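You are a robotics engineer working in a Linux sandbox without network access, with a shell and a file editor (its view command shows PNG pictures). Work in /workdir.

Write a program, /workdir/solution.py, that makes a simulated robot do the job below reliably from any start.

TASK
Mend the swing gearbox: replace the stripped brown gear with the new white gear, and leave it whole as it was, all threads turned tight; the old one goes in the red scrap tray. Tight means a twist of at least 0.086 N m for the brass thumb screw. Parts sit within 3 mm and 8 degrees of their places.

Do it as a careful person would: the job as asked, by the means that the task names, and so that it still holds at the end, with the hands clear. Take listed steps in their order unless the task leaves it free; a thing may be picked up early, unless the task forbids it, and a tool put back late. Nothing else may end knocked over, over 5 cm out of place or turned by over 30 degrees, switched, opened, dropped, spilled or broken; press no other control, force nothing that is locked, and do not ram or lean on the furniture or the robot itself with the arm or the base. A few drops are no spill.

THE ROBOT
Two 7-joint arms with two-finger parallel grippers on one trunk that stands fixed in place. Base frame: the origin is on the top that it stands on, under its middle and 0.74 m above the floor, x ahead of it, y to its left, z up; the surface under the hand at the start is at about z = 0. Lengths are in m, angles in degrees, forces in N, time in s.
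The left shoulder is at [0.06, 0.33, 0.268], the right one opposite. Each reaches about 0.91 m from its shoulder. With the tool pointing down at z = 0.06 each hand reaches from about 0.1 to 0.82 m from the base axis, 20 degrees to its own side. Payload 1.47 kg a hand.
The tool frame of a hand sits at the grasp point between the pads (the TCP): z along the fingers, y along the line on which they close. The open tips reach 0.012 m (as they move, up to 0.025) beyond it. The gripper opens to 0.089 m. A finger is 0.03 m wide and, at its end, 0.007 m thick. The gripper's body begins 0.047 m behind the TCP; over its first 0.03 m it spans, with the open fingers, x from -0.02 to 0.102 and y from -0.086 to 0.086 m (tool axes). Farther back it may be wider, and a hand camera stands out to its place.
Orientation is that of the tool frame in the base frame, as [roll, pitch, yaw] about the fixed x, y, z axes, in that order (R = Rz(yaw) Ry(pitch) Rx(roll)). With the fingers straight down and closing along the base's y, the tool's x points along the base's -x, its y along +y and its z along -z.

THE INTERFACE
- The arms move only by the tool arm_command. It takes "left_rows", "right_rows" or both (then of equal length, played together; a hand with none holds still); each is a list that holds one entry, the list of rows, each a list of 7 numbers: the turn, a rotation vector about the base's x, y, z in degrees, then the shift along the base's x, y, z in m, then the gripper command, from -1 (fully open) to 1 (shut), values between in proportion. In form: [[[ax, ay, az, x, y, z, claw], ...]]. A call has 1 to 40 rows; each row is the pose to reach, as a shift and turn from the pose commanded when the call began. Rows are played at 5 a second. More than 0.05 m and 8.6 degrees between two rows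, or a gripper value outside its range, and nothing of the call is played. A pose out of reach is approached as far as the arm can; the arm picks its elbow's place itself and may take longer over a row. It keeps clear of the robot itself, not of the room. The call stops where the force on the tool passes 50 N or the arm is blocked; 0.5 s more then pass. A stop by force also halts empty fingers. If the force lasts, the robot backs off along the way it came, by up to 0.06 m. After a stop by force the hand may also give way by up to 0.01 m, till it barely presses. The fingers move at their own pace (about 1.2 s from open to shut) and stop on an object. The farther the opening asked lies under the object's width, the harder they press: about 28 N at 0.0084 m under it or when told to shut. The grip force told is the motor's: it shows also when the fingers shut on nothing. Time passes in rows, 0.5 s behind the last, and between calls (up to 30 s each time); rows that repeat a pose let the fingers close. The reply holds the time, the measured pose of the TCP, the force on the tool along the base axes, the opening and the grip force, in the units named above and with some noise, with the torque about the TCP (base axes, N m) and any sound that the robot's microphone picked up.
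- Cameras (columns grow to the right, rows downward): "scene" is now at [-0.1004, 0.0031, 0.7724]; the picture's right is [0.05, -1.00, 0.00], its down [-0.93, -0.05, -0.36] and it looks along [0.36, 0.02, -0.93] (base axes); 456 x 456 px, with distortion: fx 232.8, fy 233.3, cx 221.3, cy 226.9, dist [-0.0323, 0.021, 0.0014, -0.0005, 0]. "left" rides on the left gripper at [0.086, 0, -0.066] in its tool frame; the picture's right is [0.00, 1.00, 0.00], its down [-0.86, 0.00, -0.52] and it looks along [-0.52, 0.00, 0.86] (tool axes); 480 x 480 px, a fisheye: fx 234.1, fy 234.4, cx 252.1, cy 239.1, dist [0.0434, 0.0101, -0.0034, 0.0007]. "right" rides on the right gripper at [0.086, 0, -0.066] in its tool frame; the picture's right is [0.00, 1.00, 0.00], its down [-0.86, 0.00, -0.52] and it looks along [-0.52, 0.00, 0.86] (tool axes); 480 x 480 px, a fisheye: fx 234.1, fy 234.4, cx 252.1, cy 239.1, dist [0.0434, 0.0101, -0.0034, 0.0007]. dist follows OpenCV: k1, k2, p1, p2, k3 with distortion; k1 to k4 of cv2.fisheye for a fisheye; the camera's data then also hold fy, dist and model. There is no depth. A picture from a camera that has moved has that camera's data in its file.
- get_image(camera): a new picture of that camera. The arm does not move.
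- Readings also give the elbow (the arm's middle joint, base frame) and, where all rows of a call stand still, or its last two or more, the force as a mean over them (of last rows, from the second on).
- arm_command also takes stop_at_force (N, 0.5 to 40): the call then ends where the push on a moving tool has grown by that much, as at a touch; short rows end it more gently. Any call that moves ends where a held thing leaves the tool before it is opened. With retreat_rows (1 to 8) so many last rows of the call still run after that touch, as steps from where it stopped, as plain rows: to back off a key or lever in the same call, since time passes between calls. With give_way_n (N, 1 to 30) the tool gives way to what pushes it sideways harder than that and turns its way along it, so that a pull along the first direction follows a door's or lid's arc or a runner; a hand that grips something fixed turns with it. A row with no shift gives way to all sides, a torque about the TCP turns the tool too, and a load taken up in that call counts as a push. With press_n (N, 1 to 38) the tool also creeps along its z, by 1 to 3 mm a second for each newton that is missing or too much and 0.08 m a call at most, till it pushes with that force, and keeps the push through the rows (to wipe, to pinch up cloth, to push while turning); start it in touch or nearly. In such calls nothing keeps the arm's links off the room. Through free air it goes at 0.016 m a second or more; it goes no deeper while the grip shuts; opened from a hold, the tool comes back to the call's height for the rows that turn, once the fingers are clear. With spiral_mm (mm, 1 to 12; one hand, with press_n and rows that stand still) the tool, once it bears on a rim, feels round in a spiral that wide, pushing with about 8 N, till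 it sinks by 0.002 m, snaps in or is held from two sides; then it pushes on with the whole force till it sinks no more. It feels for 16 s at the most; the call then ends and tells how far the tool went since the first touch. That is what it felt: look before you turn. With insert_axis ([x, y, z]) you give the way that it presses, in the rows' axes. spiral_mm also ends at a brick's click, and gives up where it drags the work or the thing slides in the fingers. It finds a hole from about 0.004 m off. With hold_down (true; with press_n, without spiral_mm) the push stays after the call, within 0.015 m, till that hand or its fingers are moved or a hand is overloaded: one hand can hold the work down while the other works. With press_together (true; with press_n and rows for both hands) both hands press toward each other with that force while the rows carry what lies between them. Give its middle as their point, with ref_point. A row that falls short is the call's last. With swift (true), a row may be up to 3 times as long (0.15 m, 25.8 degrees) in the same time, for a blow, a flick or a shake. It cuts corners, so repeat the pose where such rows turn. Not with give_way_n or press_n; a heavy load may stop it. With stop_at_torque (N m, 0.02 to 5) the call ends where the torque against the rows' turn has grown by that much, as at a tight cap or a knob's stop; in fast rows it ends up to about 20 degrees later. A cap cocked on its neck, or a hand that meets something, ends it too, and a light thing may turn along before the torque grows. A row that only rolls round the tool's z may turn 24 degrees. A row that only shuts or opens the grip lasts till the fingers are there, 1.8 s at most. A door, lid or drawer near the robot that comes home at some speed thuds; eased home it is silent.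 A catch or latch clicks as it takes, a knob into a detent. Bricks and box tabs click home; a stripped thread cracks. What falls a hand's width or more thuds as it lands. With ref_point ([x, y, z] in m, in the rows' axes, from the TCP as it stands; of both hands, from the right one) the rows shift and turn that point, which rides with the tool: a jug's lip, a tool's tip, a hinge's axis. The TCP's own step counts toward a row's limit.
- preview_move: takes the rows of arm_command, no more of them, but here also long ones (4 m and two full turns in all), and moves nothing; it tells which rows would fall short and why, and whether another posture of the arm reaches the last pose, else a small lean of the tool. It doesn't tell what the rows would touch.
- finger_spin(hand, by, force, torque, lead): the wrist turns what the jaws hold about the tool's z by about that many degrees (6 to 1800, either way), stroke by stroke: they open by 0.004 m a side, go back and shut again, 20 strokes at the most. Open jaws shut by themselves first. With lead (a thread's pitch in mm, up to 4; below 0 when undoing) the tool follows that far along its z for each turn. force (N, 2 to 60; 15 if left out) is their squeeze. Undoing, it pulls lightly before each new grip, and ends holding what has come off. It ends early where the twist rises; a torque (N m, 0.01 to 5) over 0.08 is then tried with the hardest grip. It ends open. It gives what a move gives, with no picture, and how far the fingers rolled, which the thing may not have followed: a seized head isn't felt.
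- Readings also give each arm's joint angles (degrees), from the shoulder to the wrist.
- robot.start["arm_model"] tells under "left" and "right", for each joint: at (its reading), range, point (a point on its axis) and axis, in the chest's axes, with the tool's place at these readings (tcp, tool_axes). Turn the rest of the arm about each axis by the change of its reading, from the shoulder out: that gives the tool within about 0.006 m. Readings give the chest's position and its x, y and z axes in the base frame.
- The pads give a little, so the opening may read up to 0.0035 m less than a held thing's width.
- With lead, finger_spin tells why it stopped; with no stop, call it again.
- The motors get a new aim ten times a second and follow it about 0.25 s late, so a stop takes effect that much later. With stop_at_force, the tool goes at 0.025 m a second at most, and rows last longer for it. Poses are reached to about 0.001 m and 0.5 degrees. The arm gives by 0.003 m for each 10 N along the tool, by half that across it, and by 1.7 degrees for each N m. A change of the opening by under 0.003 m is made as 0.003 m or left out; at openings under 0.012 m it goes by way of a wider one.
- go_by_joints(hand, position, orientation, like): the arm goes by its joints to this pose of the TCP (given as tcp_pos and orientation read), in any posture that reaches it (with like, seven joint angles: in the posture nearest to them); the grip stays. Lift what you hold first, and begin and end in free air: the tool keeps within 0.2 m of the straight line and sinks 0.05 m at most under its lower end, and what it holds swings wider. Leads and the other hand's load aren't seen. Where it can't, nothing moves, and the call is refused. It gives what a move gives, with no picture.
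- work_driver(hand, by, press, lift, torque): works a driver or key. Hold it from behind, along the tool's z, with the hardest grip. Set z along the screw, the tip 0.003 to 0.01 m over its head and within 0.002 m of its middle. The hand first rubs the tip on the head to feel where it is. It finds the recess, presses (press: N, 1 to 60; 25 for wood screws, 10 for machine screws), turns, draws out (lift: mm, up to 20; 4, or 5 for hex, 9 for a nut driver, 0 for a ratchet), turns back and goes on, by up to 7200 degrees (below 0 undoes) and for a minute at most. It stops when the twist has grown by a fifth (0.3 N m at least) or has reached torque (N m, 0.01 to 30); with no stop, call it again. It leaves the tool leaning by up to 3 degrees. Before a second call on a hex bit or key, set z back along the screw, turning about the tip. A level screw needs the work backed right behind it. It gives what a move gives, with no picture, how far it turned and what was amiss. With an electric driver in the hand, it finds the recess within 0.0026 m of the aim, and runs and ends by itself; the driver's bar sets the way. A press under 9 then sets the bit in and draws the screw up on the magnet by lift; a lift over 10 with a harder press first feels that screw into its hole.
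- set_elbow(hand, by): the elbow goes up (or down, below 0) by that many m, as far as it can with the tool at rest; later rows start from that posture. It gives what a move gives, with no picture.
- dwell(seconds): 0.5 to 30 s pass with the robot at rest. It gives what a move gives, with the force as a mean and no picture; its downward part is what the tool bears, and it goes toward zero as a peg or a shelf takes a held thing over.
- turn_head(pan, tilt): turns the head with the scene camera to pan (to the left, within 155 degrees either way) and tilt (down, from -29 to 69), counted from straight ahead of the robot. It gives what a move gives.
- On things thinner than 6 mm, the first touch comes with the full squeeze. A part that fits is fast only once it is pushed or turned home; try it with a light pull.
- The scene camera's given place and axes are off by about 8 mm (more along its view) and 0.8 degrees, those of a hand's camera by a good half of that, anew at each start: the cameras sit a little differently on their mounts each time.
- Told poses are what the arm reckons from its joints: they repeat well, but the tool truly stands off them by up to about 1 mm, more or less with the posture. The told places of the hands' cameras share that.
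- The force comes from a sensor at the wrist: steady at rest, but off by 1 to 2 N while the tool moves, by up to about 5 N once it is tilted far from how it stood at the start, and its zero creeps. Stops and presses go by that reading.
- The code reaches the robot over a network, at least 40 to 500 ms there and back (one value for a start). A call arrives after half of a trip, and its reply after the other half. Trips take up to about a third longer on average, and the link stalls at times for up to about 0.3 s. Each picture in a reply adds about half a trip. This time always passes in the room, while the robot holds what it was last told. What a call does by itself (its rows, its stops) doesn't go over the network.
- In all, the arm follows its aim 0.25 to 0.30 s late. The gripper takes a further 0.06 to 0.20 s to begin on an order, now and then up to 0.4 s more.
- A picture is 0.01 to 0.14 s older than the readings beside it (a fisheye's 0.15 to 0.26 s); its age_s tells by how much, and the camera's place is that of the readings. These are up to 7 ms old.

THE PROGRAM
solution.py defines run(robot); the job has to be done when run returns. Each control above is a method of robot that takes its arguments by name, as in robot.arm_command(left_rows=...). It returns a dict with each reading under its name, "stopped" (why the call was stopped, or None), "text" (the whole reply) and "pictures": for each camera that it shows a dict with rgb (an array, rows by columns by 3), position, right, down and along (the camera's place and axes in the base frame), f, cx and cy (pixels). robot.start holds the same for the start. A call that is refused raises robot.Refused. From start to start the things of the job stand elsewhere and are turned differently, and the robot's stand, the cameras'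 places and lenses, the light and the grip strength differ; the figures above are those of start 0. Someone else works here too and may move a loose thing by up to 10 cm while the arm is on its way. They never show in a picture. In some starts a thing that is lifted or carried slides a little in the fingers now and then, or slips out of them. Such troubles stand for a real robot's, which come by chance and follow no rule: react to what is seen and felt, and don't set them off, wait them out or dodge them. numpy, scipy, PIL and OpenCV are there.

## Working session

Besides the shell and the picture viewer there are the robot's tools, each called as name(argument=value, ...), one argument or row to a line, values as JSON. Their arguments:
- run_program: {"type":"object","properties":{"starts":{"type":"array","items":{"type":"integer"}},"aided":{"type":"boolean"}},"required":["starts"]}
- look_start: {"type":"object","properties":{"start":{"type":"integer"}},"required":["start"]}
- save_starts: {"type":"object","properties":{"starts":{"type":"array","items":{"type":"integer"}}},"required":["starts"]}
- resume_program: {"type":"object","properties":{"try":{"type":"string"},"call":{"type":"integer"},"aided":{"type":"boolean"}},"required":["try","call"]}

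Start 0 reads:
t: 0.0
left_tcp_pos: [0.3201, 0.0255, 0.3857]
left_orientation: [-180.0, 0.0, -179.9]
left_wrist_force: [0.0, 0.0, 0.0]
left_wrist_torque: [0.0, 0.0, 0.0]
left_grip_width: 0.0889
left_gripper_force: 0.0
left_joint angles: [41.2, -14.2, 6.9, 105.7, 1.7, 88.3, -132.0]
left_elbow: [0.04, 0.339, 0.5652]
right_tcp_pos: [0.3801, -0.2633, 0.3425]
right_orientation: [180.0, 0.0, -179.9]
right_wrist_force: [-0.1, 0.0, 0.1]
right_wrist_torque: [0.01, -0.01, -0.01]
right_grip_width: 0.0889
right_gripper_force: 0.1
right_joint angles: [73.7, -44.4, -40.6, 123.8, -27.1, 92.5, -139.1]
right_elbow: [0.043, -0.509, 0.5051]
chest position: [-0.0001, 0.0, 0.2682]
chest axes: [[1.0, 0.0004, 0.0], [-0.0004, 1.0, 0.0], [0.0, 0.0, 1.0]]
head pan, tilt: [3.1, 68.7]
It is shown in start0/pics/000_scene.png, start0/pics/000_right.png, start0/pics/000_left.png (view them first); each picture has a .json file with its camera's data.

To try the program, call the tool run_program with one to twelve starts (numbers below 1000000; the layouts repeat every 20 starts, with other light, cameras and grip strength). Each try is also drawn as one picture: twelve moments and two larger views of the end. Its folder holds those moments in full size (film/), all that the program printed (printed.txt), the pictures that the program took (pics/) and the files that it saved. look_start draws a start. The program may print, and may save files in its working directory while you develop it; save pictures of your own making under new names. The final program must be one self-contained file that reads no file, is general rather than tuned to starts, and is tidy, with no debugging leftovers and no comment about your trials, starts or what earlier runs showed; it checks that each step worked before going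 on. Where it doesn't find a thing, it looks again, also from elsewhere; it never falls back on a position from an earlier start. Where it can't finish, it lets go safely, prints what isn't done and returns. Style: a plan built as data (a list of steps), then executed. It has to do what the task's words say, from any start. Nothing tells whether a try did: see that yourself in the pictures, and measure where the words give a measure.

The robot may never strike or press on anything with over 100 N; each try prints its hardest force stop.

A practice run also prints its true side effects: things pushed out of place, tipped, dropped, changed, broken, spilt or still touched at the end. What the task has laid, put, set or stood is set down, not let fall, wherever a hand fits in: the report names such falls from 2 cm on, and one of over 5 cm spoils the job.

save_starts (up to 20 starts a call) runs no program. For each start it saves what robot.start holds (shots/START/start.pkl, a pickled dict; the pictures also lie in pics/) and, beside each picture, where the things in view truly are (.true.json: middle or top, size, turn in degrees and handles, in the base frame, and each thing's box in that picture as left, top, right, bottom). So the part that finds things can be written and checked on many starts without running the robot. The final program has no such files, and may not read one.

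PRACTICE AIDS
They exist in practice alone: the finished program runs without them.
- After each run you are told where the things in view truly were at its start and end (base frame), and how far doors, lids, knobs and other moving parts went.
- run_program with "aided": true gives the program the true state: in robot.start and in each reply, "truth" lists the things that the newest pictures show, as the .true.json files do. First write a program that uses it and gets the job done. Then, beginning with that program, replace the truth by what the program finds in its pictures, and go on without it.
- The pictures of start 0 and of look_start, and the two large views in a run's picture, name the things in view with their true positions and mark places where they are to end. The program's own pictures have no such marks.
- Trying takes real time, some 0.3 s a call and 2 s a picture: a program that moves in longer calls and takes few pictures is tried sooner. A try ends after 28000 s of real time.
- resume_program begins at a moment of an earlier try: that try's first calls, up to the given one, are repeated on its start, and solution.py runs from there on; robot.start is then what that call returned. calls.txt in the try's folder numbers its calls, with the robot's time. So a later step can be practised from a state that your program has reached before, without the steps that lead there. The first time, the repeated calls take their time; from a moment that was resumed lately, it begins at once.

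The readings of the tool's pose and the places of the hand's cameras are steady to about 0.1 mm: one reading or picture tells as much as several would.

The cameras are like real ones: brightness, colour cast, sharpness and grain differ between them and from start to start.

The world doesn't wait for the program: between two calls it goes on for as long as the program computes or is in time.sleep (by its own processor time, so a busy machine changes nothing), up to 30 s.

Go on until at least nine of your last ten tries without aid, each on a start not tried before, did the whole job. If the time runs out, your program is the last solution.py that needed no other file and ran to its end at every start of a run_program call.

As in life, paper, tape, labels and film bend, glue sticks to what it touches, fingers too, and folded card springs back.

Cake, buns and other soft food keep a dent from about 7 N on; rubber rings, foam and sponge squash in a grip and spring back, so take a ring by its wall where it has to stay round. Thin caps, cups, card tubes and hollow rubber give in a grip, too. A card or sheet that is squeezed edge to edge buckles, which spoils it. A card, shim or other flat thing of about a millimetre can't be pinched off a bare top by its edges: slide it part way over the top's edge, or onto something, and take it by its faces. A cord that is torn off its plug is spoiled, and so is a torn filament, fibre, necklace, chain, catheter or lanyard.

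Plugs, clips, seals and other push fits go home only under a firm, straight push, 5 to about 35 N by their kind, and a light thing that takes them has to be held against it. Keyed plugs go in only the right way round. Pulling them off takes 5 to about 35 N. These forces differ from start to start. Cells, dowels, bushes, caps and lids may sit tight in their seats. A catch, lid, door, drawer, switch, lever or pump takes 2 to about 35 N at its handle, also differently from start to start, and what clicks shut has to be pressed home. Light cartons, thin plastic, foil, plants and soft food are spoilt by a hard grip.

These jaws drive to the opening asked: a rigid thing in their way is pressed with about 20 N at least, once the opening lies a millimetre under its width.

```bash
cd /workdir; ls -laR . | head -50; cat start0/pics/*.json
```

```text
.:
total 16
drwxr-xr-x  4 agent agent 4096 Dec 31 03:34 .
drwxr-xr-x 22 root  root  4096 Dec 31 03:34 ..
drwxr-xr-x  2 agent agent 4096 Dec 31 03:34 pics
drwxr-xr-x  3 agent agent 4096 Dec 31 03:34 start0

./pics:
total 8
drwxr-xr-x 2 agent agent 4096 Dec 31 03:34 .
drwxr-xr-x 4 agent agent 4096 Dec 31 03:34 ..

./start0:
total 12
drwxr-xr-x 3 agent agent 4096 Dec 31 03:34 .
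drwxr-xr-x 4 agent agent 4096 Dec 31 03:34 ..
drwxr-xr-x 2 agent agent 4096 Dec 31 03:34 pics

./start0/pics:
total 852
drwxr-xr-x 2 agent agent   4096 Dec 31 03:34 .
drwxr-xr-x 3 agent agent   4096 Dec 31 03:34 ..
-rw-r--r-- 1 agent agent    269 Jan  1  1970 000_left.json
-rw-r--r-- 1 agent agent 275396 Jan  1  1970 000_left.png
-rw-r--r-- 1 agent agent    271 Jan  1  1970 000_right.json
-rw-r--r-- 1 agent agent 323750 Jan  1  1970 000_right.png
-rw-r--r-- 1 agent agent    273 Jan  1  1970 000_scene.json
-rw-r--r-- 1 agent agent 243178 Jan  1  1970 000_scene.png
{"position": [0.2337, 0.0259, 0.4526], "right": [-0.0014, 1.0, 0.0006], "down": [0.8559, 0.0008, 0.517], "along": [0.517, 0.0013, -0.8559], "f": 234.1, "cx": 252.1, "cy": 239.1, "fy": 234.4, "dist": [0.0434, 0.0101, -0.0034, 0.0007], "model": "fisheye", "age_s": 0.231}{"position": [0.2934, -0.2633, 0.409], "right": [-0.0012, 1.0, 0.0007], "down": [0.8557, 0.0007, 0.5174], "along": [0.5174, 0.0012, -0.8557], "f": 234.1, "cx": 252.1, "cy": 239.1, "fy": 234.4, "dist": [0.0434, 0.0101, -0.0034, 0.0007], "model": "fisheye", "age_s": 0.185}{"position": [-0.1004, 0.0031, 0.7724], "right": [0.0537, -0.9986, 0.0], "down": [-0.9306, -0.05, -0.3625], "along": [0.362, 0.0195, -0.932], "f": 232.8, "cx": 221.3, "cy": 226.9, "fy": 233.3, "dist": [-0.0323, 0.021, 0.0014, -0.0005, 0], "model": "radial", "age_s": 0.086}
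```

View /workdir/start0/pics/000_scene.png

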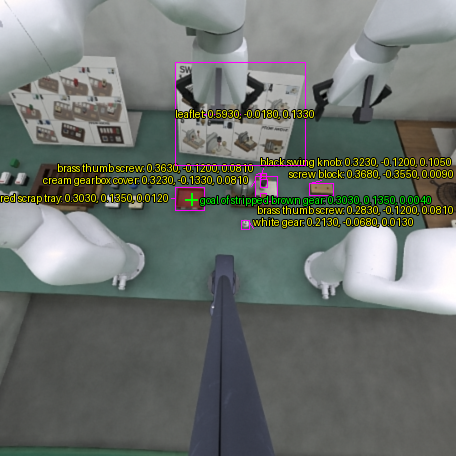

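View /workdir/start0/pics/000_right.png

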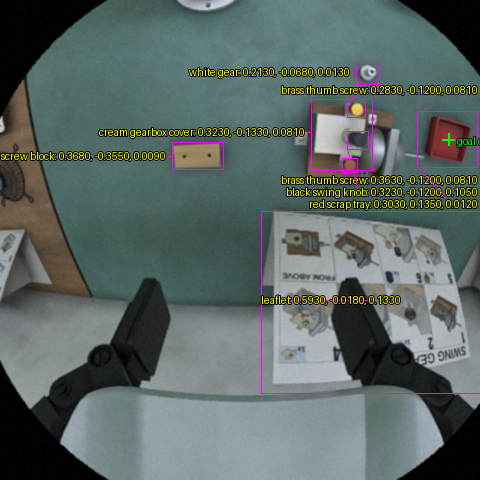

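View /workdir/start0/pics/000_left.png

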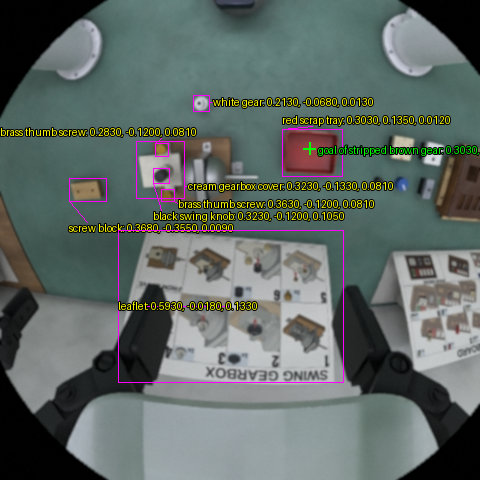

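save_starts(
  starts=[0,1,2,3,4,5,6,7,8,9,10,11,12,13,14,15,16,17,18,19],
)

```text
shots/0: start.pkl, pics/000_scene.true.json, pics/000_right.true.json, pics/000_left.true.json
shots/1: start.pkl, pics/000_scene.true.json, pics/000_right.true.json, pics/000_left.true.json
shots/2: start.pkl, pics/000_scene.true.json, pics/000_right.true.json, pics/000_left.true.json
shots/3: start.pkl, pics/000_scene.true.json, pics/000_right.true.json, pics/000_left.true.json
shots/4: start.pkl, pics/000_scene.true.json, pics/000_right.true.json, pics/000_left.true.json
shots/5: start.pkl, pics/000_scene.true.json, pics/000_right.true.json, pics/000_left.true.json
shots/6: start.pkl, pics/000_scene.true.json, pics/000_right.true.json, pics/000_left.true.json
shots/7: start.pkl, pics/000_scene.true.json, pics/000_right.true.json, pics/000_left.true.json
shots/8: start.pkl, pics/000_scene.true.json, pics/000_right.true.json, pics/000_left.true.json
shots/9: start.pkl, pics/000_scene.true.json, pics/000_right.true.json, pics/000_left.true.json
shots/10: start.pkl, pics/000_scene.true.json, pics/000_right.true.json, pics/000_left.true.json
shots/11: start.pkl, pics/000_scene.true.json, pics/000_right.true.json, pics/000_left.true.json
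shots/12: start.pkl, pics/000_scene.true.json, pics/000_right.true.json, pics/000_left.true.json
shots/13: start.pkl, pics/000_scene.true.json, pics/000_right.true.json, pics/000_left.true.json
shots/14: start.pkl, pics/000_scene.true.json, pics/000_right.true.json, pics/000_left.true.json
shots/15: start.pkl, pics/000_scene.true.json, pics/000_right.true.json, pics/000_left.true.json
shots/16: start.pkl, pics/000_scene.true.json, pics/000_right.true.json, pics/000_left.true.json
shots/17: start.pkl, pics/000_scene.true.json, pics/000_right.true.json, pics/000_left.true.json
shots/18: start.pkl, pics/000_scene.true.json, pics/000_right.true.json, pics/000_left.true.json
shots/19: start.pkl, pics/000_scene.true.json, pics/000_right.true.json, pics/000_left.true.json
```

```bash
cd /workdir; ls -R shots | head -30; cat shots/0/pics/*.true.json; nproc; free -g; python3 -c "import cv2, scipy, numpy; print(cv2.__version__, scipy.__version__, numpy.__version__)"; python3 --version; pip list 2>/dev/null
```

```text
shots:
0
1
10
11
12
13
14
15
16
17
18
19
2
3
4
5
6
7
8
9

shots/0:
pics
start.pkl

shots/0/pics:
000_left.json
000_left.png
000_left.true.json
{"time_s": 0.0, "things": [{"name": "white gear", "centre": [0.213, -0.068, 0.013], "size": [0.025, 0.025, 0.026], "yaw": -113.0, "tilt": 0, "foot_top_z": [0.0, 0.026], "box": [193, 95, 209, 111]}, {"name": "cream gearbox cover", "centre": [0.323, -0.133, 0.081], "size": [0.074, 0.096, 0.017], "yaw": -90.0, "tilt": 0, "foot_top_z": [0.072, 0.089], "box": [136, 141, 184, 198]}, {"name": "brass thumb screw", "centre": [0.283, -0.12, 0.081], "size": [0.018, 0.018, 0.028], "yaw": -90.0, "tilt": 0, "foot_top_z": [0.067, 0.095], "box": [155, 143, 168, 156]}, {"name": "brass thumb screw", "centre": [0.363, -0.12, 0.081], "size": [0.018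, 0.018, 0.028], "yaw": -90.0, "tilt": 0, "foot_top_z": [0.067, 0.095], "box": [161, 189, 174, 201]}, {"name": "black swing knob", "centre": [0.323, -0.12, 0.105], "size": [0.02, 0.02, 0.02], "yaw": -90.0, "tilt": 0, "foot_top_z": [0.095, 0.115], "box": [153, 168, 169, 183]}, {"name": "red scrap tray", "top": [0.303, 0.135, 0.004], "size": [0.094, 0.074], "yaw": -90.0}, {"name": "screw block", "centre": [0.368, -0.355, 0.009], "size": [0.08, 0.04, 0.018], "yaw": -90.0, "tilt": 0, "foot_top_z": [0.0, 0.018], "box": [69, 178, 106, 201]}, {"name": "red scrap tray", "centre": [0.303, 0.135, 0.012], "size": [0.1, 0.08, 0.024], "yaw": -90.0, "tilt": 0, "foot_top_z": [0.0, 0.024], "box": [282, 129, 342, 176]}, {"name": "leaflet", "centre": [0.593, -0.018, 0.133], "size": [0.42, 0.193, 0.265], "yaw": -95.0, "tilt": 0, "foot_top_z": [0.0, 0.265], "box": [118, 230, 343, 382]}]}{"time_s": 0.0, "things": [{"name": "white gear", "centre": [0.213, -0.068, 0.013], "size": [0.025, 0.025, 0.026], "yaw": -113.0, "tilt": 0, "foot_top_z": [0.0, 0.026], "box": [356, 63, 379, 84]}, {"name": "cream gearbox cover", "centre": [0.323, -0.133, 0.081], "size": [0.074, 0.096, 0.017], "yaw": -90.0, "tilt": 0, "foot_top_z": [0.072, 0.089], "box": [311, 99, 372, 170]}, {"name": "brass thumb screw", "centre": [0.283, -0.12, 0.081], "size": [0.018, 0.018, 0.028], "yaw": -90.0, "tilt": 0, "foot_top_z": [0.067, 0.095], "box": [347, 101, 365, 117]}, {"name": "brass thumb screw", "centre": [0.363, -0.12, 0.081], "size": [0.018, 0.018, 0.028], "yaw": -90.0, "tilt": 0, "foot_top_z": [0.067, 0.095], "box": [342, 158, 357, 172]}, {"name": "black swing knob", "centre": [0.323, -0.12, 0.105], "size": [0.02, 0.02, 0.02], "yaw": -90.0, "tilt": 0, "foot_top_z": [0.095, 0.115], "box": [347, 131, 368, 149]}, {"name": "red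 scrap tray", "top": [0.303, 0.135, 0.004], "size": [0.094, 0.074], "yaw": -90.0}, {"name": "screw block", "centre": [0.368, -0.355, 0.009], "size": [0.08, 0.04, 0.018], "yaw": -90.0, "tilt": 0, "foot_top_z": [0.0, 0.018], "box": [172, 142, 223, 169]}, {"name": "red scrap tray", "centre": [0.303, 0.135, 0.012], "size": [0.1, 0.08, 0.024], "yaw": -90.0, "tilt": 0, "foot_top_z": [0.0, 0.024], "box": [417, 111, 477, 167]}, {"name": "leaflet", "centre": [0.593, -0.018, 0.133], "size": [0.42, 0.193, 0.265], "yaw": -95.0, "tilt": 0, "foot_top_z": [0.0, 0.265], "box": [261, 211, 483, 393]}]}{"time_s": 0.0, "things": [{"name": "white gear", "centre": [0.213, -0.068, 0.013], "size": [0.025, 0.025, 0.026], "yaw": -113.0, "tilt": 0, "foot_top_z": [0.0, 0.026], "box": [241, 220, 249, 229]}, {"name": "cream gearbox cover", "centre": [0.323, -0.133, 0.081], "size": [0.074, 0.096, 0.017], "yaw": -90.0, "tilt": 0, "foot_top_z": [0.072, 0.089], "box": [255, 176, 277, 201]}, {"name": "brass thumb screw", "centre": [0.283, -0.12, 0.081], "size": [0.018, 0.018, 0.028], "yaw": -90.0, "tilt": 0, "foot_top_z": [0.067, 0.095], "box": [260, 193, 266, 199]}, {"name": "brass thumb screw", "centre": [0.363, -0.12, 0.081], "size": [0.018, 0.018, 0.028], "yaw": -90.0, "tilt": 0, "foot_top_z": [0.067, 0.095], "box": [260, 173, 266, 179]}, {"name": "black swing knob", "centre": [0.323, -0.12, 0.105], "size": [0.02, 0.02, 0.02], "yaw": -90.0, "tilt": 0, "foot_top_z": [0.095, 0.115], "box": [260, 179, 267, 187]}, {"name": "red scrap tray", "top": [0.303, 0.135, 0.004], "size": [0.094, 0.074], "yaw": -90.0}, {"name": "screw block", "centre": [0.368, -0.355, 0.009], "size": [0.08, 0.04, 0.018], "yaw": -90.0, "tilt": 0, "foot_top_z": [0.0, 0.018], "box": [309, 183, 333, 195]}, {"name": "red scrap tray", "centre":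 [0.303, 0.135, 0.012], "size": [0.1, 0.08, 0.024], "yaw": -90.0, "tilt": 0, "foot_top_z": [0.0, 0.024], "box": [175, 187, 204, 210]}, {"name": "leaflet", "centre": [0.593, -0.018, 0.133], "size": [0.42, 0.193, 0.265], "yaw": -95.0, "tilt": 0, "foot_top_z": [0.0, 0.265], "box": [175, 62, 305, 165]}]}2
               total        used        free      shared  buff/cache   available
Mem:               3           0           3           0           0           3
Swap:              0           0           0
4.12.0 1.16.1 2.3.5
Python 3.13.15
```

```bash
cd /workdir; python3 - <<'E'
import json,pickle,glob
for s in range(20):
    seen={}
    for f in sorted(glob.glob(f'shots/{s}/pics/*.true.json')):
        for t in json.load(open(f))['things']:
            k=(t['name'],tuple(t.get('centre',t.get('top'))))
            seen[k]=t
    print('---',s)
    for k,t in sorted(seen.items()):
        if 'centre' in t: print('  ',t['name'],t['centre'],t['size'],t['yaw'],t['foot_top_z'])
d=pickle.load(open('shots/0/start.pkl','rb'))
for k,v in d.items():
    if k!='pictures': print(k,repr(v)[:3000])
    else:
        for c,p in v.items(): print(c,{a:(b if a!='rgb' else b.shape) for a,b in p.items()})
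E
```

```text
--- 0
   black swing knob [0.323, -0.12, 0.105] [0.02, 0.02, 0.02] -90.0 [0.095, 0.115]
   brass thumb screw [0.283, -0.12, 0.081] [0.018, 0.018, 0.028] -90.0 [0.067, 0.095]
   brass thumb screw [0.363, -0.12, 0.081] [0.018, 0.018, 0.028] -90.0 [0.067, 0.095]
   cream gearbox cover [0.323, -0.133, 0.081] [0.074, 0.096, 0.017] -90.0 [0.072, 0.089]
   leaflet [0.593, -0.018, 0.133] [0.42, 0.193, 0.265] -95.0 [0.0, 0.265]
   red scrap tray [0.303, 0.135, 0.012] [0.1, 0.08, 0.024] -90.0 [0.0, 0.024]
   screw block [0.368, -0.355, 0.009] [0.08, 0.04, 0.018] -90.0 [0.0, 0.018]
   white gear [0.213, -0.068, 0.013] [0.025, 0.025, 0.026] -113.0 [0.0, 0.026]
--- 1
   black dimmer knob [0.353, 0.395, 0.008] [0.018, 0.018, 0.016] -90.0 [0.0, 0.016]
   black swing knob [0.323, -0.02, 0.105] [0.02, 0.02, 0.02] -90.0 [0.095, 0.115]
   blue regulator knob [0.353, 0.455, 0.008] [0.029, 0.029, 0.016] -55.0 [0.0, 0.016]
   brass thumb screw [0.283, -0.02, 0.081] [0.018, 0.018, 0.028] -90.0 [0.067, 0.095]
   brass thumb screw [0.363, -0.02, 0.081] [0.018, 0.018, 0.028] -90.0 [0.067, 0.095]
   cream fan regulator [0.273, 0.425, 0.02] [0.046, 0.045, 0.04] -90.0 [0.0, 0.04]
   cream gearbox cover [0.323, -0.033, 0.081] [0.074, 0.096, 0.017] -90.0 [0.072, 0.089]
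   leaflet [0.624, 0.011, 0.133] [0.42, 0.193, 0.265] -87.0 [0.0, 0.265]
   red scrap tray [0.208, 0.029, 0.012] [0.1, 0.08, 0.024] -142.0 [0.0, 0.024]
   screw block [0.368, -0.255, 0.009] [0.08, 0.04, 0.018] -90.0 [0.0, 0.018]
   white gear [0.42, -0.003, 0.013] [0.025, 0.025, 0.026] -106.0 [0.0, 0.026]
--- 2
   black dimmer knob [0.353, 0.295, 0.008] [0.018, 0.018, 0.016] -90.0 [0.0, 0.016]
   black swing knob [0.323, -0.12, 0.105] [0.02, 0.02, 0.02] -90.0 [0.095, 0.115]
   blue regulator knob [0.353, 0.355, 0.008] [0.029, 0.029, 0.016] -55.0 [0.0, 0.016]
   brass thumb screw [0.283, -0.12, 0.081] [0.018, 0.018, 0.028] -90.0 [0.067, 0.095]
   brass thumb screw [0.363, -0.12, 0.081] [0.018, 0.018, 0.028] -90.0 [0.067, 0.095]
   cream fan regulator [0.273, 0.325, 0.02] [0.046, 0.045, 0.04] -90.0 [0.0, 0.04]
   cream gearbox cover [0.323, -0.133, 0.081] [0.074, 0.096, 0.017] -90.0 [0.072, 0.089]
   leaflet [0.573, -0.05, 0.133] [0.42, 0.193, 0.265] -81.0 [0.0, 0.265]
   red scrap tray [0.303, 0.135, 0.012] [0.1, 0.08, 0.024] -90.0 [0.0, 0.024]
   screw block [0.368, -0.355, 0.009] [0.08, 0.04, 0.018] -90.0 [0.0, 0.018]
   white gear [0.186, -0.126, 0.013] [0.025, 0.025, 0.026] -101.0 [0.0, 0.026]
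--- 3
   black dimmer knob [0.353, 0.295, 0.008] [0.018, 0.018, 0.016] -90.0 [0.0, 0.016]
   black swing knob [0.323, -0.12, 0.105] [0.02, 0.02, 0.02] -90.0 [0.095, 0.115]
   brass thumb screw [0.283, -0.12, 0.081] [0.018, 0.018, 0.028] -90.0 [0.067, 0.095]
   brass thumb screw [0.363, -0.12, 0.081] [0.018, 0.018, 0.028] -90.0 [0.067, 0.095]
   cream gearbox cover [0.323, -0.133, 0.081] [0.074, 0.096, 0.017] -90.0 [0.072, 0.089]
   leaflet [0.602, -0.111, 0.133] [0.42, 0.193, 0.265] -98.0 [0.0, 0.265]
   red scrap tray [0.303, 0.135, 0.012] [0.1, 0.08, 0.024] -90.0 [0.0, 0.024]
   screw block [0.368, -0.355, 0.009] [0.08, 0.04, 0.018] -90.0 [0.0, 0.018]
   white gear [0.431, -0.069, 0.013] [0.025, 0.025, 0.026] -171.0 [0.0, 0.026]
--- 4
   black dimmer knob [0.353, 0.245, 0.008] [0.018, 0.018, 0.016] -90.0 [0.0, 0.016]
   black swing knob [0.323, -0.17, 0.105] [0.02, 0.02, 0.02] -90.0 [0.095, 0.115]
   brass thumb screw [0.283, -0.17, 0.081] [0.018, 0.018, 0.028] -90.0 [0.067, 0.095]
   brass thumb screw [0.363, -0.17, 0.081] [0.018, 0.018, 0.028] -90.0 [0.067, 0.095]
   cream gearbox cover [0.323, -0.183, 0.081] [0.074, 0.096, 0.017] -90.0 [0.072, 0.089]
   leaflet [0.564, -0.167, 0.133] [0.42, 0.193, 0.265] -83.0 [0.0, 0.265]
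   red scrap tray [0.303, 0.085, 0.012] [0.1, 0.08, 0.024] -90.0 [0.0, 0.024]
   screw block [0.368, -0.405, 0.009] [0.08, 0.04, 0.018] -90.0 [0.0, 0.018]
   white gear [0.251, -0.268, 0.013] [0.025, 0.025, 0.026] -141.0 [0.0, 0.026]
--- 5
   black dimmer knob [0.353, 0.395, 0.008] [0.018, 0.018, 0.016] -90.0 [0.0, 0.016]
   black swing knob [0.323, -0.02, 0.105] [0.02, 0.02, 0.02] -90.0 [0.095, 0.115]
   blue regulator knob [0.353, 0.455, 0.008] [0.029, 0.029, 0.016] -55.0 [0.0, 0.016]
   brass thumb screw [0.283, -0.02, 0.081] [0.018, 0.018, 0.028] -90.0 [0.067, 0.095]
   brass thumb screw [0.363, -0.02, 0.081] [0.018, 0.018, 0.028] -90.0 [0.067, 0.095]
   cream fan regulator [0.273, 0.425, 0.02] [0.046, 0.045, 0.04] -90.0 [0.0, 0.04]
   cream gearbox cover [0.323, -0.033, 0.081] [0.074, 0.096, 0.017] -90.0 [0.072, 0.089]
   leaflet [0.588, 0.051, 0.133] [0.42, 0.193, 0.265] -88.0 [0.0, 0.265]
   red scrap tray [0.303, 0.235, 0.012] [0.1, 0.08, 0.024] -90.0 [0.0, 0.024]
   screw block [0.368, -0.255, 0.009] [0.08, 0.04, 0.018] -90.0 [0.0, 0.018]
   white gear [0.145, -0.019, 0.013] [0.025, 0.025, 0.026] 167.0 [0.0, 0.026]
--- 6
   black dimmer knob [0.303, 0.345, 0.008] [0.018, 0.018, 0.016] -90.0 [0.0, 0.016]
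   black swing knob [0.273, -0.07, 0.105] [0.02, 0.02, 0.02] -90.0 [0.095, 0.115]
   brass thumb screw [0.233, -0.07, 0.081] [0.018, 0.018, 0.028] -90.0 [0.067, 0.095]
   brass thumb screw [0.313, -0.07, 0.081] [0.018, 0.018, 0.028] -90.0 [0.067, 0.095]
   cream gearbox cover [0.273, -0.083, 0.081] [0.074, 0.096, 0.017] -90.0 [0.072, 0.089]
   leaflet [0.512, 0.051, 0.133] [0.42, 0.193, 0.265] -91.0 [0.0, 0.265]
   red scrap tray [0.253, 0.185, 0.012] [0.1, 0.08, 0.024] -90.0 [0.0, 0.024]
   screw block [0.318, -0.305, 0.009] [0.08, 0.04, 0.018] -90.0 [0.0, 0.018]
   white gear [0.373, -0.099, 0.013] [0.025, 0.025, 0.026] -129.0 [0.0, 0.026]
--- 7
   black dimmer knob [0.303, 0.345, 0.008] [0.018, 0.018, 0.016] -90.0 [0.0, 0.016]
   black swing knob [0.273, -0.07, 0.105] [0.02, 0.02, 0.02] -90.0 [0.095, 0.115]
   brass thumb screw [0.233, -0.07, 0.081] [0.018, 0.018, 0.028] -90.0 [0.067, 0.095]
   brass thumb screw [0.313, -0.07, 0.081] [0.018, 0.018, 0.028] -90.0 [0.067, 0.095]
   cream gearbox cover [0.273, -0.083, 0.081] [0.074, 0.096, 0.017] -90.0 [0.072, 0.089]
   leaflet [0.538, 0.045, 0.133] [0.42, 0.193, 0.265] -101.0 [0.0, 0.265]
   red scrap tray [0.253, 0.185, 0.012] [0.1, 0.08, 0.024] -90.0 [0.0, 0.024]
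   screw block [0.318, -0.305, 0.009] [0.08, 0.04, 0.018] -90.0 [0.0, 0.018]
   white gear [0.331, -0.146, 0.013] [0.025, 0.025, 0.026] 81.0 [0.0, 0.026]
--- 8
   black dimmer knob [0.303, 0.345, 0.008] [0.018, 0.018, 0.016] -90.0 [0.0, 0.016]
   black swing knob [0.273, -0.07, 0.105] [0.02, 0.02, 0.02] -90.0 [0.095, 0.115]
   brass thumb screw [0.233, -0.07, 0.081] [0.018, 0.018, 0.028] -90.0 [0.067, 0.095]
   brass thumb screw [0.313, -0.07, 0.081] [0.018, 0.018, 0.028] -90.0 [0.067, 0.095]
   cream gearbox cover [0.273, -0.083, 0.081] [0.074, 0.096, 0.017] -90.0 [0.072, 0.089]
   leaflet [0.513, -0.092, 0.133] [0.42, 0.193, 0.265] -90.0 [0.0, 0.265]
   red scrap tray [0.253, 0.185, 0.012] [0.1, 0.08, 0.024] -90.0 [0.0, 0.024]
   screw block [0.318, -0.305, 0.009] [0.08, 0.04, 0.018] -90.0 [0.0, 0.018]
   white gear [0.115, -0.043, 0.013] [0.025, 0.025, 0.026] -120.0 [0.0, 0.026]
--- 9
   black dimmer knob [0.353, 0.295, 0.008] [0.018, 0.018, 0.016] -90.0 [0.0, 0.016]
   black swing knob [0.323, -0.12, 0.105] [0.02, 0.02, 0.02] -90.0 [0.095, 0.115]
   blue regulator knob [0.353, 0.355, 0.008] [0.029, 0.029, 0.016] -55.0 [0.0, 0.016]
   brass thumb screw [0.283, -0.12, 0.081] [0.018, 0.018, 0.028] -90.0 [0.067, 0.095]
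   brass thumb screw [0.363, -0.12, 0.081] [0.018, 0.018, 0.028] -90.0 [0.067, 0.095]
   cream fan regulator [0.273, 0.325, 0.02] [0.046, 0.045, 0.04] -90.0 [0.0, 0.04]
   cream gearbox cover [0.323, -0.133, 0.081] [0.074, 0.096, 0.017] -90.0 [0.072, 0.089]
   grey dimmer module [0.353, 0.42, 0.02] [0.023, 0.045, 0.04] -90.0 [0.0, 0.04]
   leaflet [0.616, -0.207, 0.133] [0.42, 0.193, 0.265] -88.0 [0.0, 0.265]
   red scrap tray [0.303, 0.135, 0.012] [0.1, 0.08, 0.024] -90.0 [0.0, 0.024]
   screw block [0.368, -0.355, 0.009] [0.08, 0.04, 0.018] -90.0 [0.0, 0.018]
   white gear [0.187, -0.226, 0.013] [0.025, 0.025, 0.026] 35.0 [0.0, 0.026]
   white socket module [0.273, 0.41, 0.015] [0.046, 0.045, 0.03] -90.0 [0.0, 0.03]
--- 10
   black dimmer knob [0.353, 0.295, 0.008] [0.018, 0.018, 0.016] -90.0 [0.0, 0.016]
   black swing knob [0.323, -0.12, 0.105] [0.02, 0.02, 0.02] -90.0 [0.095, 0.115]
   brass thumb screw [0.283, -0.12, 0.081] [0.018, 0.018, 0.028] -90.0 [0.067, 0.095]
   brass thumb screw [0.363, -0.12, 0.081] [0.018, 0.018, 0.028] -90.0 [0.067, 0.095]
   cream fan regulator [0.273, 0.325, 0.02] [0.046, 0.045, 0.04] -90.0 [0.0, 0.04]
   cream gearbox cover [0.323, -0.133, 0.081] [0.074, 0.096, 0.017] -90.0 [0.072, 0.089]
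   leaflet [0.57, -0.232, 0.133] [0.42, 0.193, 0.265] -90.0 [0.0, 0.265]
   red scrap tray [0.303, 0.135, 0.012] [0.1, 0.08, 0.024] -90.0 [0.0, 0.024]
   screw block [0.368, -0.355, 0.009] [0.08, 0.04, 0.018] -90.0 [0.0, 0.018]
   white gear [0.463, 0.012, 0.013] [0.025, 0.025, 0.026] 28.0 [0.0, 0.026]
--- 11
   black dimmer knob [0.353, 0.395, 0.008] [0.018, 0.018, 0.016] -90.0 [0.0, 0.016]
   black swing knob [0.323, -0.02, 0.105] [0.02, 0.02, 0.02] -90.0 [0.095, 0.115]
   blue regulator knob [0.353, 0.455, 0.008] [0.029, 0.029, 0.016] -55.0 [0.0, 0.016]
   brass thumb screw [0.283, -0.02, 0.081] [0.018, 0.018, 0.028] -90.0 [0.067, 0.095]
   brass thumb screw [0.363, -0.02, 0.081] [0.018, 0.018, 0.028] -90.0 [0.067, 0.095]
   cream fan regulator [0.273, 0.425, 0.02] [0.046, 0.045, 0.04] -90.0 [0.0, 0.04]
   cream gearbox cover [0.323, -0.033, 0.081] [0.074, 0.096, 0.017] -90.0 [0.072, 0.089]
   leaflet [0.601, -0.108, 0.133] [0.42, 0.193, 0.265] -86.0 [0.0, 0.265]
   red scrap tray [0.303, 0.235, 0.012] [0.1, 0.08, 0.024] -90.0 [0.0, 0.024]
   screw block [0.368, -0.255, 0.009] [0.08, 0.04, 0.018] -90.0 [0.0, 0.018]
   white gear [0.265, 0.053, 0.013] [0.025, 0.025, 0.026] 31.0 [0.0, 0.026]
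--- 12
   black dimmer knob [0.353, 0.395, 0.008] [0.018, 0.018, 0.016] -90.0 [0.0, 0.016]
   black swing knob [0.323, -0.02, 0.105] [0.02, 0.02, 0.02] -90.0 [0.095, 0.115]
   brass thumb screw [0.283, -0.02, 0.081] [0.018, 0.018, 0.028] -90.0 [0.067, 0.095]
   brass thumb screw [0.363, -0.02, 0.081] [0.018, 0.018, 0.028] -90.0 [0.067, 0.095]
   cream fan regulator [0.273, 0.425, 0.02] [0.046, 0.045, 0.04] -90.0 [0.0, 0.04]
   cream gearbox cover [0.323, -0.033, 0.081] [0.074, 0.096, 0.017] -90.0 [0.072, 0.089]
   leaflet [0.587, -0.015, 0.133] [0.42, 0.193, 0.265] -103.0 [0.0, 0.265]
   red scrap tray [0.226, -0.017, 0.012] [0.1, 0.08, 0.024] 100.0 [0.0, 0.024]
   screw block [0.368, -0.255, 0.009] [0.08, 0.04, 0.018] -90.0 [0.0, 0.018]
   white gear [0.316, -0.168, 0.013] [0.025, 0.025, 0.026] 156.0 [0.0, 0.026]
--- 13
   black dimmer knob [0.353, 0.395, 0.008] [0.018, 0.018, 0.016] -90.0 [0.0, 0.016]
   black swing knob [0.323, -0.02, 0.105] [0.02, 0.02, 0.02] -90.0 [0.095, 0.115]
   blue regulator knob [0.353, 0.455, 0.008] [0.029, 0.029, 0.016] -55.0 [0.0, 0.016]
   brass thumb screw [0.283, -0.02, 0.081] [0.018, 0.018, 0.028] -90.0 [0.067, 0.095]
   brass thumb screw [0.363, -0.02, 0.081] [0.018, 0.018, 0.028] -90.0 [0.067, 0.095]
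   cream fan regulator [0.273, 0.425, 0.02] [0.046, 0.045, 0.04] -90.0 [0.0, 0.04]
   cream gearbox cover [0.323, -0.033, 0.081] [0.074, 0.096, 0.017] -90.0 [0.072, 0.089]
   leaflet [0.611, 0.023, 0.133] [0.42, 0.193, 0.265] -92.0 [0.0, 0.265]
   red scrap tray [0.303, 0.235, 0.012] [0.1, 0.08, 0.024] -90.0 [0.0, 0.024]
   screw block [0.368, -0.255, 0.009] [0.08, 0.04, 0.018] -90.0 [0.0, 0.018]
   white gear [0.117, -0.207, 0.013] [0.025, 0.025, 0.026] -165.0 [0.0, 0.026]
--- 14
   black dimmer knob [0.353, 0.295, 0.008] [0.018, 0.018, 0.016] -90.0 [0.0, 0.016]
   black swing knob [0.323, -0.12, 0.105] [0.02, 0.02, 0.02] -90.0 [0.095, 0.115]
   blue regulator knob [0.353, 0.355, 0.008] [0.029, 0.029, 0.016] -55.0 [0.0, 0.016]
   brass thumb screw [0.283, -0.12, 0.081] [0.018, 0.018, 0.028] -90.0 [0.067, 0.095]
   brass thumb screw [0.363, -0.12, 0.081] [0.018, 0.018, 0.028] -90.0 [0.067, 0.095]
   cream fan regulator [0.273, 0.325, 0.02] [0.046, 0.045, 0.04] -90.0 [0.0, 0.04]
   cream gearbox cover [0.323, -0.133, 0.081] [0.074, 0.096, 0.017] -90.0 [0.072, 0.089]
   leaflet [0.598, -0.207, 0.133] [0.42, 0.193, 0.265] -88.0 [0.0, 0.265]
   red scrap tray [0.303, 0.135, 0.012] [0.1, 0.08, 0.024] -90.0 [0.0, 0.024]
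   screw block [0.368, -0.355, 0.009] [0.08, 0.04, 0.018] -90.0 [0.0, 0.018]
   white gear [0.153, -0.185, 0.013] [0.025, 0.025, 0.026] 85.0 [0.0, 0.026]
--- 15
   black dimmer knob [0.353, 0.395, 0.008] [0.018, 0.018, 0.016] -90.0 [0.0, 0.016]
   black swing knob [0.323, -0.02, 0.105] [0.02, 0.02, 0.02] -90.0 [0.095, 0.115]
   brass thumb screw [0.283, -0.02, 0.081] [0.018, 0.018, 0.028] -90.0 [0.067, 0.095]
   brass thumb screw [0.363, -0.02, 0.081] [0.018, 0.018, 0.028] -90.0 [0.067, 0.095]
   cream gearbox cover [0.323, -0.033, 0.081] [0.074, 0.096, 0.017] -90.0 [0.072, 0.089]
   leaflet [0.535, 0.012, 0.133] [0.42, 0.193, 0.265] -87.0 [0.0, 0.265]
   red scrap tray [0.197, 0.018, 0.012] [0.1, 0.08, 0.024] 1.0 [0.0, 0.024]
   screw block [0.368, -0.255, 0.009] [0.08, 0.04, 0.018] -90.0 [0.0, 0.018]
   white gear [0.203, -0.088, 0.013] [0.025, 0.025, 0.026] 36.0 [0.0, 0.026]
--- 16
   black dimmer knob [0.353, 0.395, 0.008] [0.018, 0.018, 0.016] -90.0 [0.0, 0.016]
   black swing knob [0.323, -0.02, 0.105] [0.02, 0.02, 0.02] -90.0 [0.095, 0.115]
   brass thumb screw [0.283, -0.02, 0.081] [0.018, 0.018, 0.028] -90.0 [0.067, 0.095]
   brass thumb screw [0.363, -0.02, 0.081] [0.018, 0.018, 0.028] -90.0 [0.067, 0.095]
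   cream fan regulator [0.273, 0.425, 0.02] [0.046, 0.045, 0.04] -90.0 [0.0, 0.04]
   cream gearbox cover [0.323, -0.033, 0.081] [0.074, 0.096, 0.017] -90.0 [0.072, 0.089]
   leaflet [0.511, 0.105, 0.133] [0.42, 0.193, 0.265] -89.0 [0.0, 0.265]
   red scrap tray [0.303, 0.235, 0.012] [0.1, 0.08, 0.024] -90.0 [0.0, 0.024]
   screw block [0.368, -0.255, 0.009] [0.08, 0.04, 0.018] -90.0 [0.0, 0.018]
   white gear [0.103, -0.16, 0.013] [0.025, 0.025, 0.026] 130.0 [0.0, 0.026]
--- 17
   black dimmer knob [0.353, 0.195, 0.008] [0.018, 0.018, 0.016] -90.0 [0.0, 0.016]
   black swing knob [0.323, -0.22, 0.105] [0.02, 0.02, 0.02] -90.0 [0.095, 0.115]
   blue regulator knob [0.353, 0.255, 0.008] [0.029, 0.029, 0.016] -55.0 [0.0, 0.016]
   brass thumb screw [0.283, -0.22, 0.081] [0.018, 0.018, 0.028] -90.0 [0.067, 0.095]
   brass thumb screw [0.363, -0.22, 0.081] [0.018, 0.018, 0.028] -90.0 [0.067, 0.095]
   cream fan regulator [0.273, 0.225, 0.02] [0.046, 0.045, 0.04] -90.0 [0.0, 0.04]
   cream gearbox cover [0.323, -0.233, 0.081] [0.074, 0.096, 0.017] -90.0 [0.072, 0.089]
   leaflet [0.589, -0.248, 0.133] [0.42, 0.193, 0.265] -78.0 [0.0, 0.265]
   red scrap tray [0.303, 0.035, 0.012] [0.1, 0.08, 0.024] -90.0 [0.0, 0.024]
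   screw block [0.368, -0.455, 0.009] [0.08, 0.04, 0.018] -90.0 [0.0, 0.018]
   white gear [0.419, -0.188, 0.013] [0.025, 0.025, 0.026] 172.0 [0.0, 0.026]
--- 18
   black dimmer knob [0.353, 0.295, 0.008] [0.018, 0.018, 0.016] -90.0 [0.0, 0.016]
   black swing knob [0.323, -0.12, 0.105] [0.02, 0.02, 0.02] -90.0 [0.095, 0.115]
   blue regulator knob [0.353, 0.355, 0.008] [0.029, 0.029, 0.016] -55.0 [0.0, 0.016]
   brass thumb screw [0.283, -0.12, 0.081] [0.018, 0.018, 0.028] -90.0 [0.067, 0.095]
   brass thumb screw [0.363, -0.12, 0.081] [0.018, 0.018, 0.028] -90.0 [0.067, 0.095]
   cream fan regulator [0.273, 0.325, 0.02] [0.046, 0.045, 0.04] -90.0 [0.0, 0.04]
   cream gearbox cover [0.323, -0.133, 0.081] [0.074, 0.096, 0.017] -90.0 [0.072, 0.089]
   grey dimmer module [0.353, 0.42, 0.02] [0.023, 0.045, 0.04] -90.0 [0.0, 0.04]
   leaflet [0.587, -0.103, 0.133] [0.42, 0.193, 0.265] -77.0 [0.0, 0.265]
   red scrap tray [0.303, 0.135, 0.012] [0.1, 0.08, 0.024] -90.0 [0.0, 0.024]
   screw block [0.368, -0.355, 0.009] [0.08, 0.04, 0.018] -90.0 [0.0, 0.018]
   white gear [0.328, -0.255, 0.013] [0.025, 0.025, 0.026] -69.0 [0.0, 0.026]
   white socket module [0.273, 0.41, 0.015] [0.046, 0.045, 0.03] -90.0 [0.0, 0.03]
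--- 19
   black dimmer knob [0.353, 0.245, 0.008] [0.018, 0.018, 0.016] -90.0 [0.0, 0.016]
   black swing knob [0.323, -0.17, 0.105] [0.02, 0.02, 0.02] -90.0 [0.095, 0.115]
   brass thumb screw [0.283, -0.17, 0.081] [0.018, 0.018, 0.028] -90.0 [0.067, 0.095]
   brass thumb screw [0.363, -0.17, 0.081] [0.018, 0.018, 0.028] -90.0 [0.067, 0.095]
   cream gearbox cover [0.323, -0.183, 0.081] [0.074, 0.096, 0.017] -90.0 [0.072, 0.089]
   leaflet [0.615, -0.09, 0.133] [0.42, 0.193, 0.265] -89.0 [0.0, 0.265]
   red scrap tray [0.303, 0.085, 0.012] [0.1, 0.08, 0.024] -90.0 [0.0, 0.024]
   screw block [0.368, -0.405, 0.009] [0.08, 0.04, 0.018] -90.0 [0.0, 0.018]
   white gear [0.126, -0.142, 0.013] [0.025, 0.025, 0.026] -151.0 [0.0, 0.026]
stopped None
text 't: 0.0\nleft_tcp_pos: [0.3201, 0.0255, 0.3857]\nleft_orientation: [-180.0, 0.0, -179.9]\nleft_wrist_force: [0.0, 0.0, 0.0]\nleft_wrist_torque: [0.0, 0.0, 0.0]\nleft_grip_width: 0.0889\nleft_gripper_force: 0.0\nleft_joint angles: [41.2, -14.2, 6.9, 105.7, 1.7, 88.3, -132.0]\nleft_elbow: [0.04, 0.339, 0.5652]\nright_tcp_pos: [0.3801, -0.2633, 0.3425]\nright_orientation: [180.0, 0.0, -179.9]\nright_wrist_force: [-0.1, 0.0, 0.1]\nright_wrist_torque: [0.01, -0.01, -0.01]\nright_grip_width: 0.0889\nright_gripper_force: 0.1\nright_joint angles: [73.7, -44.4, -40.6, 123.8, -27.1, 92.5, -139.1]\nright_elbow: [0.043, -0.509, 0.5051]\nchest position: [-0.0001, 0.0, 0.2682]\nchest axes: [[1.0, 0.0004, 0.0], [-0.0004, 1.0, 0.0], [0.0, 0.0, 1.0]]\nhead pan, tilt: [3.1, 68.7]'
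t 0.0
left_tcp_pos [0.3201, 0.0255, 0.3857]
left_orientation [-180.0, 0.0, -179.9]
left_wrist_force [0.0, 0.0, 0.0]
left_wrist_torque [0.0, 0.0, 0.0]
left_grip_width 0.0889
left_gripper_force 0.0
left_joint angles [41.2, -14.2, 6.9, 105.7, 1.7, 88.3, -132.0]
left_elbow [0.04, 0.339, 0.5652]
right_tcp_pos [0.3801, -0.2633, 0.3425]
right_orientation [180.0, 0.0, -179.9]
right_wrist_force [-0.1, 0.0, 0.1]
right_wrist_torque [0.01, -0.01, -0.01]
right_grip_width 0.0889
right_gripper_force 0.1
right_joint angles [73.7, -44.4, -40.6, 123.8, -27.1, 92.5, -139.1]
right_elbow [0.043, -0.509, 0.5051]
chest position [-0.0001, 0.0, 0.2682]
chest axes [[1.0, 0.0004, 0.0], [-0.0004, 1.0, 0.0], [0.0, 0.0, 1.0]]
head pan, tilt [3.1, 68.7]
scene {'position': array([-0.1004,  0.0031,  0.7724]), 'right': array([ 0.0537, -0.9986,  0.    ]), 'down': array([-0.9306, -0.05  , -0.3625]), 'along': array([ 0.362 ,  0.0195, -0.932 ]), 'f': 232.8, 'cx': 221.3, 'cy': 226.9, 'fy': 233.3, 'dist': array([-0.0323,  0.021 ,  0.0014, -0.0005,  0.    ]), 'model': 'radial', 'age_s': 0.086, 'rgb': (456, 456, 3)}
right {'position': array([ 0.2934, -0.2633,  0.409 ]), 'right': array([-1.2e-03,  1.0e+00,  7.0e-04]), 'down': array([8.557e-01, 7.000e-04, 5.174e-01]), 'along': array([ 0.5174,  0.0012, -0.8557]), 'f': 234.1, 'cx': 252.1, 'cy': 239.1, 'fy': 234.4, 'dist': array([ 0.0434,  0.0101, -0.0034,  0.0007]), 'model': 'fisheye', 'age_s': 0.185, 'rgb': (480, 480, 3)}
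left {'position': array([0.2337, 0.0259, 0.4526]), 'right': array([-1.4e-03,  1.0e+00,  6.0e-04]), 'down': array([8.559e-01, 8.000e-04, 5.170e-01]), 'along': array([ 0.517 ,  0.0013, -0.8559]), 'f': 234.1, 'cx': 252.1, 'cy': 239.1, 'fy': 234.4, 'dist': array([ 0.0434,  0.0101, -0.0034,  0.0007]), 'model': 'fisheye', 'age_s': 0.231, 'rgb': (480, 480, 3)}
arm_model {'left': {'at': [41.24, -14.18, 6.94, 105.7, 1.7, 88.34, -132.0], 'range': [[-175.0, 175.0], [-116.0, 118.0], [-175.0, 175.0], [-3.0, 181.0], [-175.0, 175.0], [-95.0, 178.0], [-175.0, 175.0]], 'point': [[0.06, 0.33, 0.0], [0.06, 0.33, 0.0], [0.006, 0.3773, 0.2841], [0.0399, 0.3392, 0.2969], [0.2691, 0.082, 0.3646], [0.2691, 0.082, 0.3646], [0.32, 0.0255, 0.2676]], 'axis': [[0.0, 0.0, -1.0], [0.6592, 0.7519, 0.0], [0.1842, -0.1615, -0.9695], [0.7425, 0.6692, 0.0296], [-0.6699, 0.7419, 0.0284], [0.7422, 0.6702, 0.0], [-0.0004, 0.0004, 1.0]], 'slides': [False, False, False, False, False, False, False], 'tcp': [0.3201, 0.0254, 0.1178], 'tool_axes': [[-1.0, -0.0014, -0.0004], [-0.0014, 1.0, -0.0004], [0.0004, -0.0004, -1.0]]}, 'right': {'at': [73.7, -44.4, -40.56, 123.8, -27.12, 92.52, -139.12], 'range': [[-175.0, 175.0], [-116.0, 118.0], [-175.0, 175.0], [-3.0, 181.0], [-175.0, 175.0], [-95.0, 178.0], [-175.0, 175.0]], 'point': [[0.06, -0.33, 0.0], [0.06, -0.33, 0.0], [0.0025, -0.5268, 0.2094], [0.0432, -0.509, 0.2373], [0.3225, -0.3133, 0.3214], [0.3225, -0.3133, 0.3214], [0.3799, -0.2635, 0.2244]], 'axis': [[0.0, 0.0, 1.0], [-0.9598, 0.2806, 0.0], [-0.1963, -0.6715, 0.7145], [-0.5989, 0.6591, 0.4549], [0.7544, 0.6549, 0.0443], [-0.6555, 0.7552, -0.0005], [0.0006, -0.0002, -1.0]], 'slides': [False, False, False, False, False, False, False], 'tcp': [0.38, -0.2636, 0.0746], 'tool_axes': [[-1.0, -0.0013, -0.0006], [-0.0013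, 1.0, -0.0002], [0.0006, -0.0002, -1.0]]}}
```

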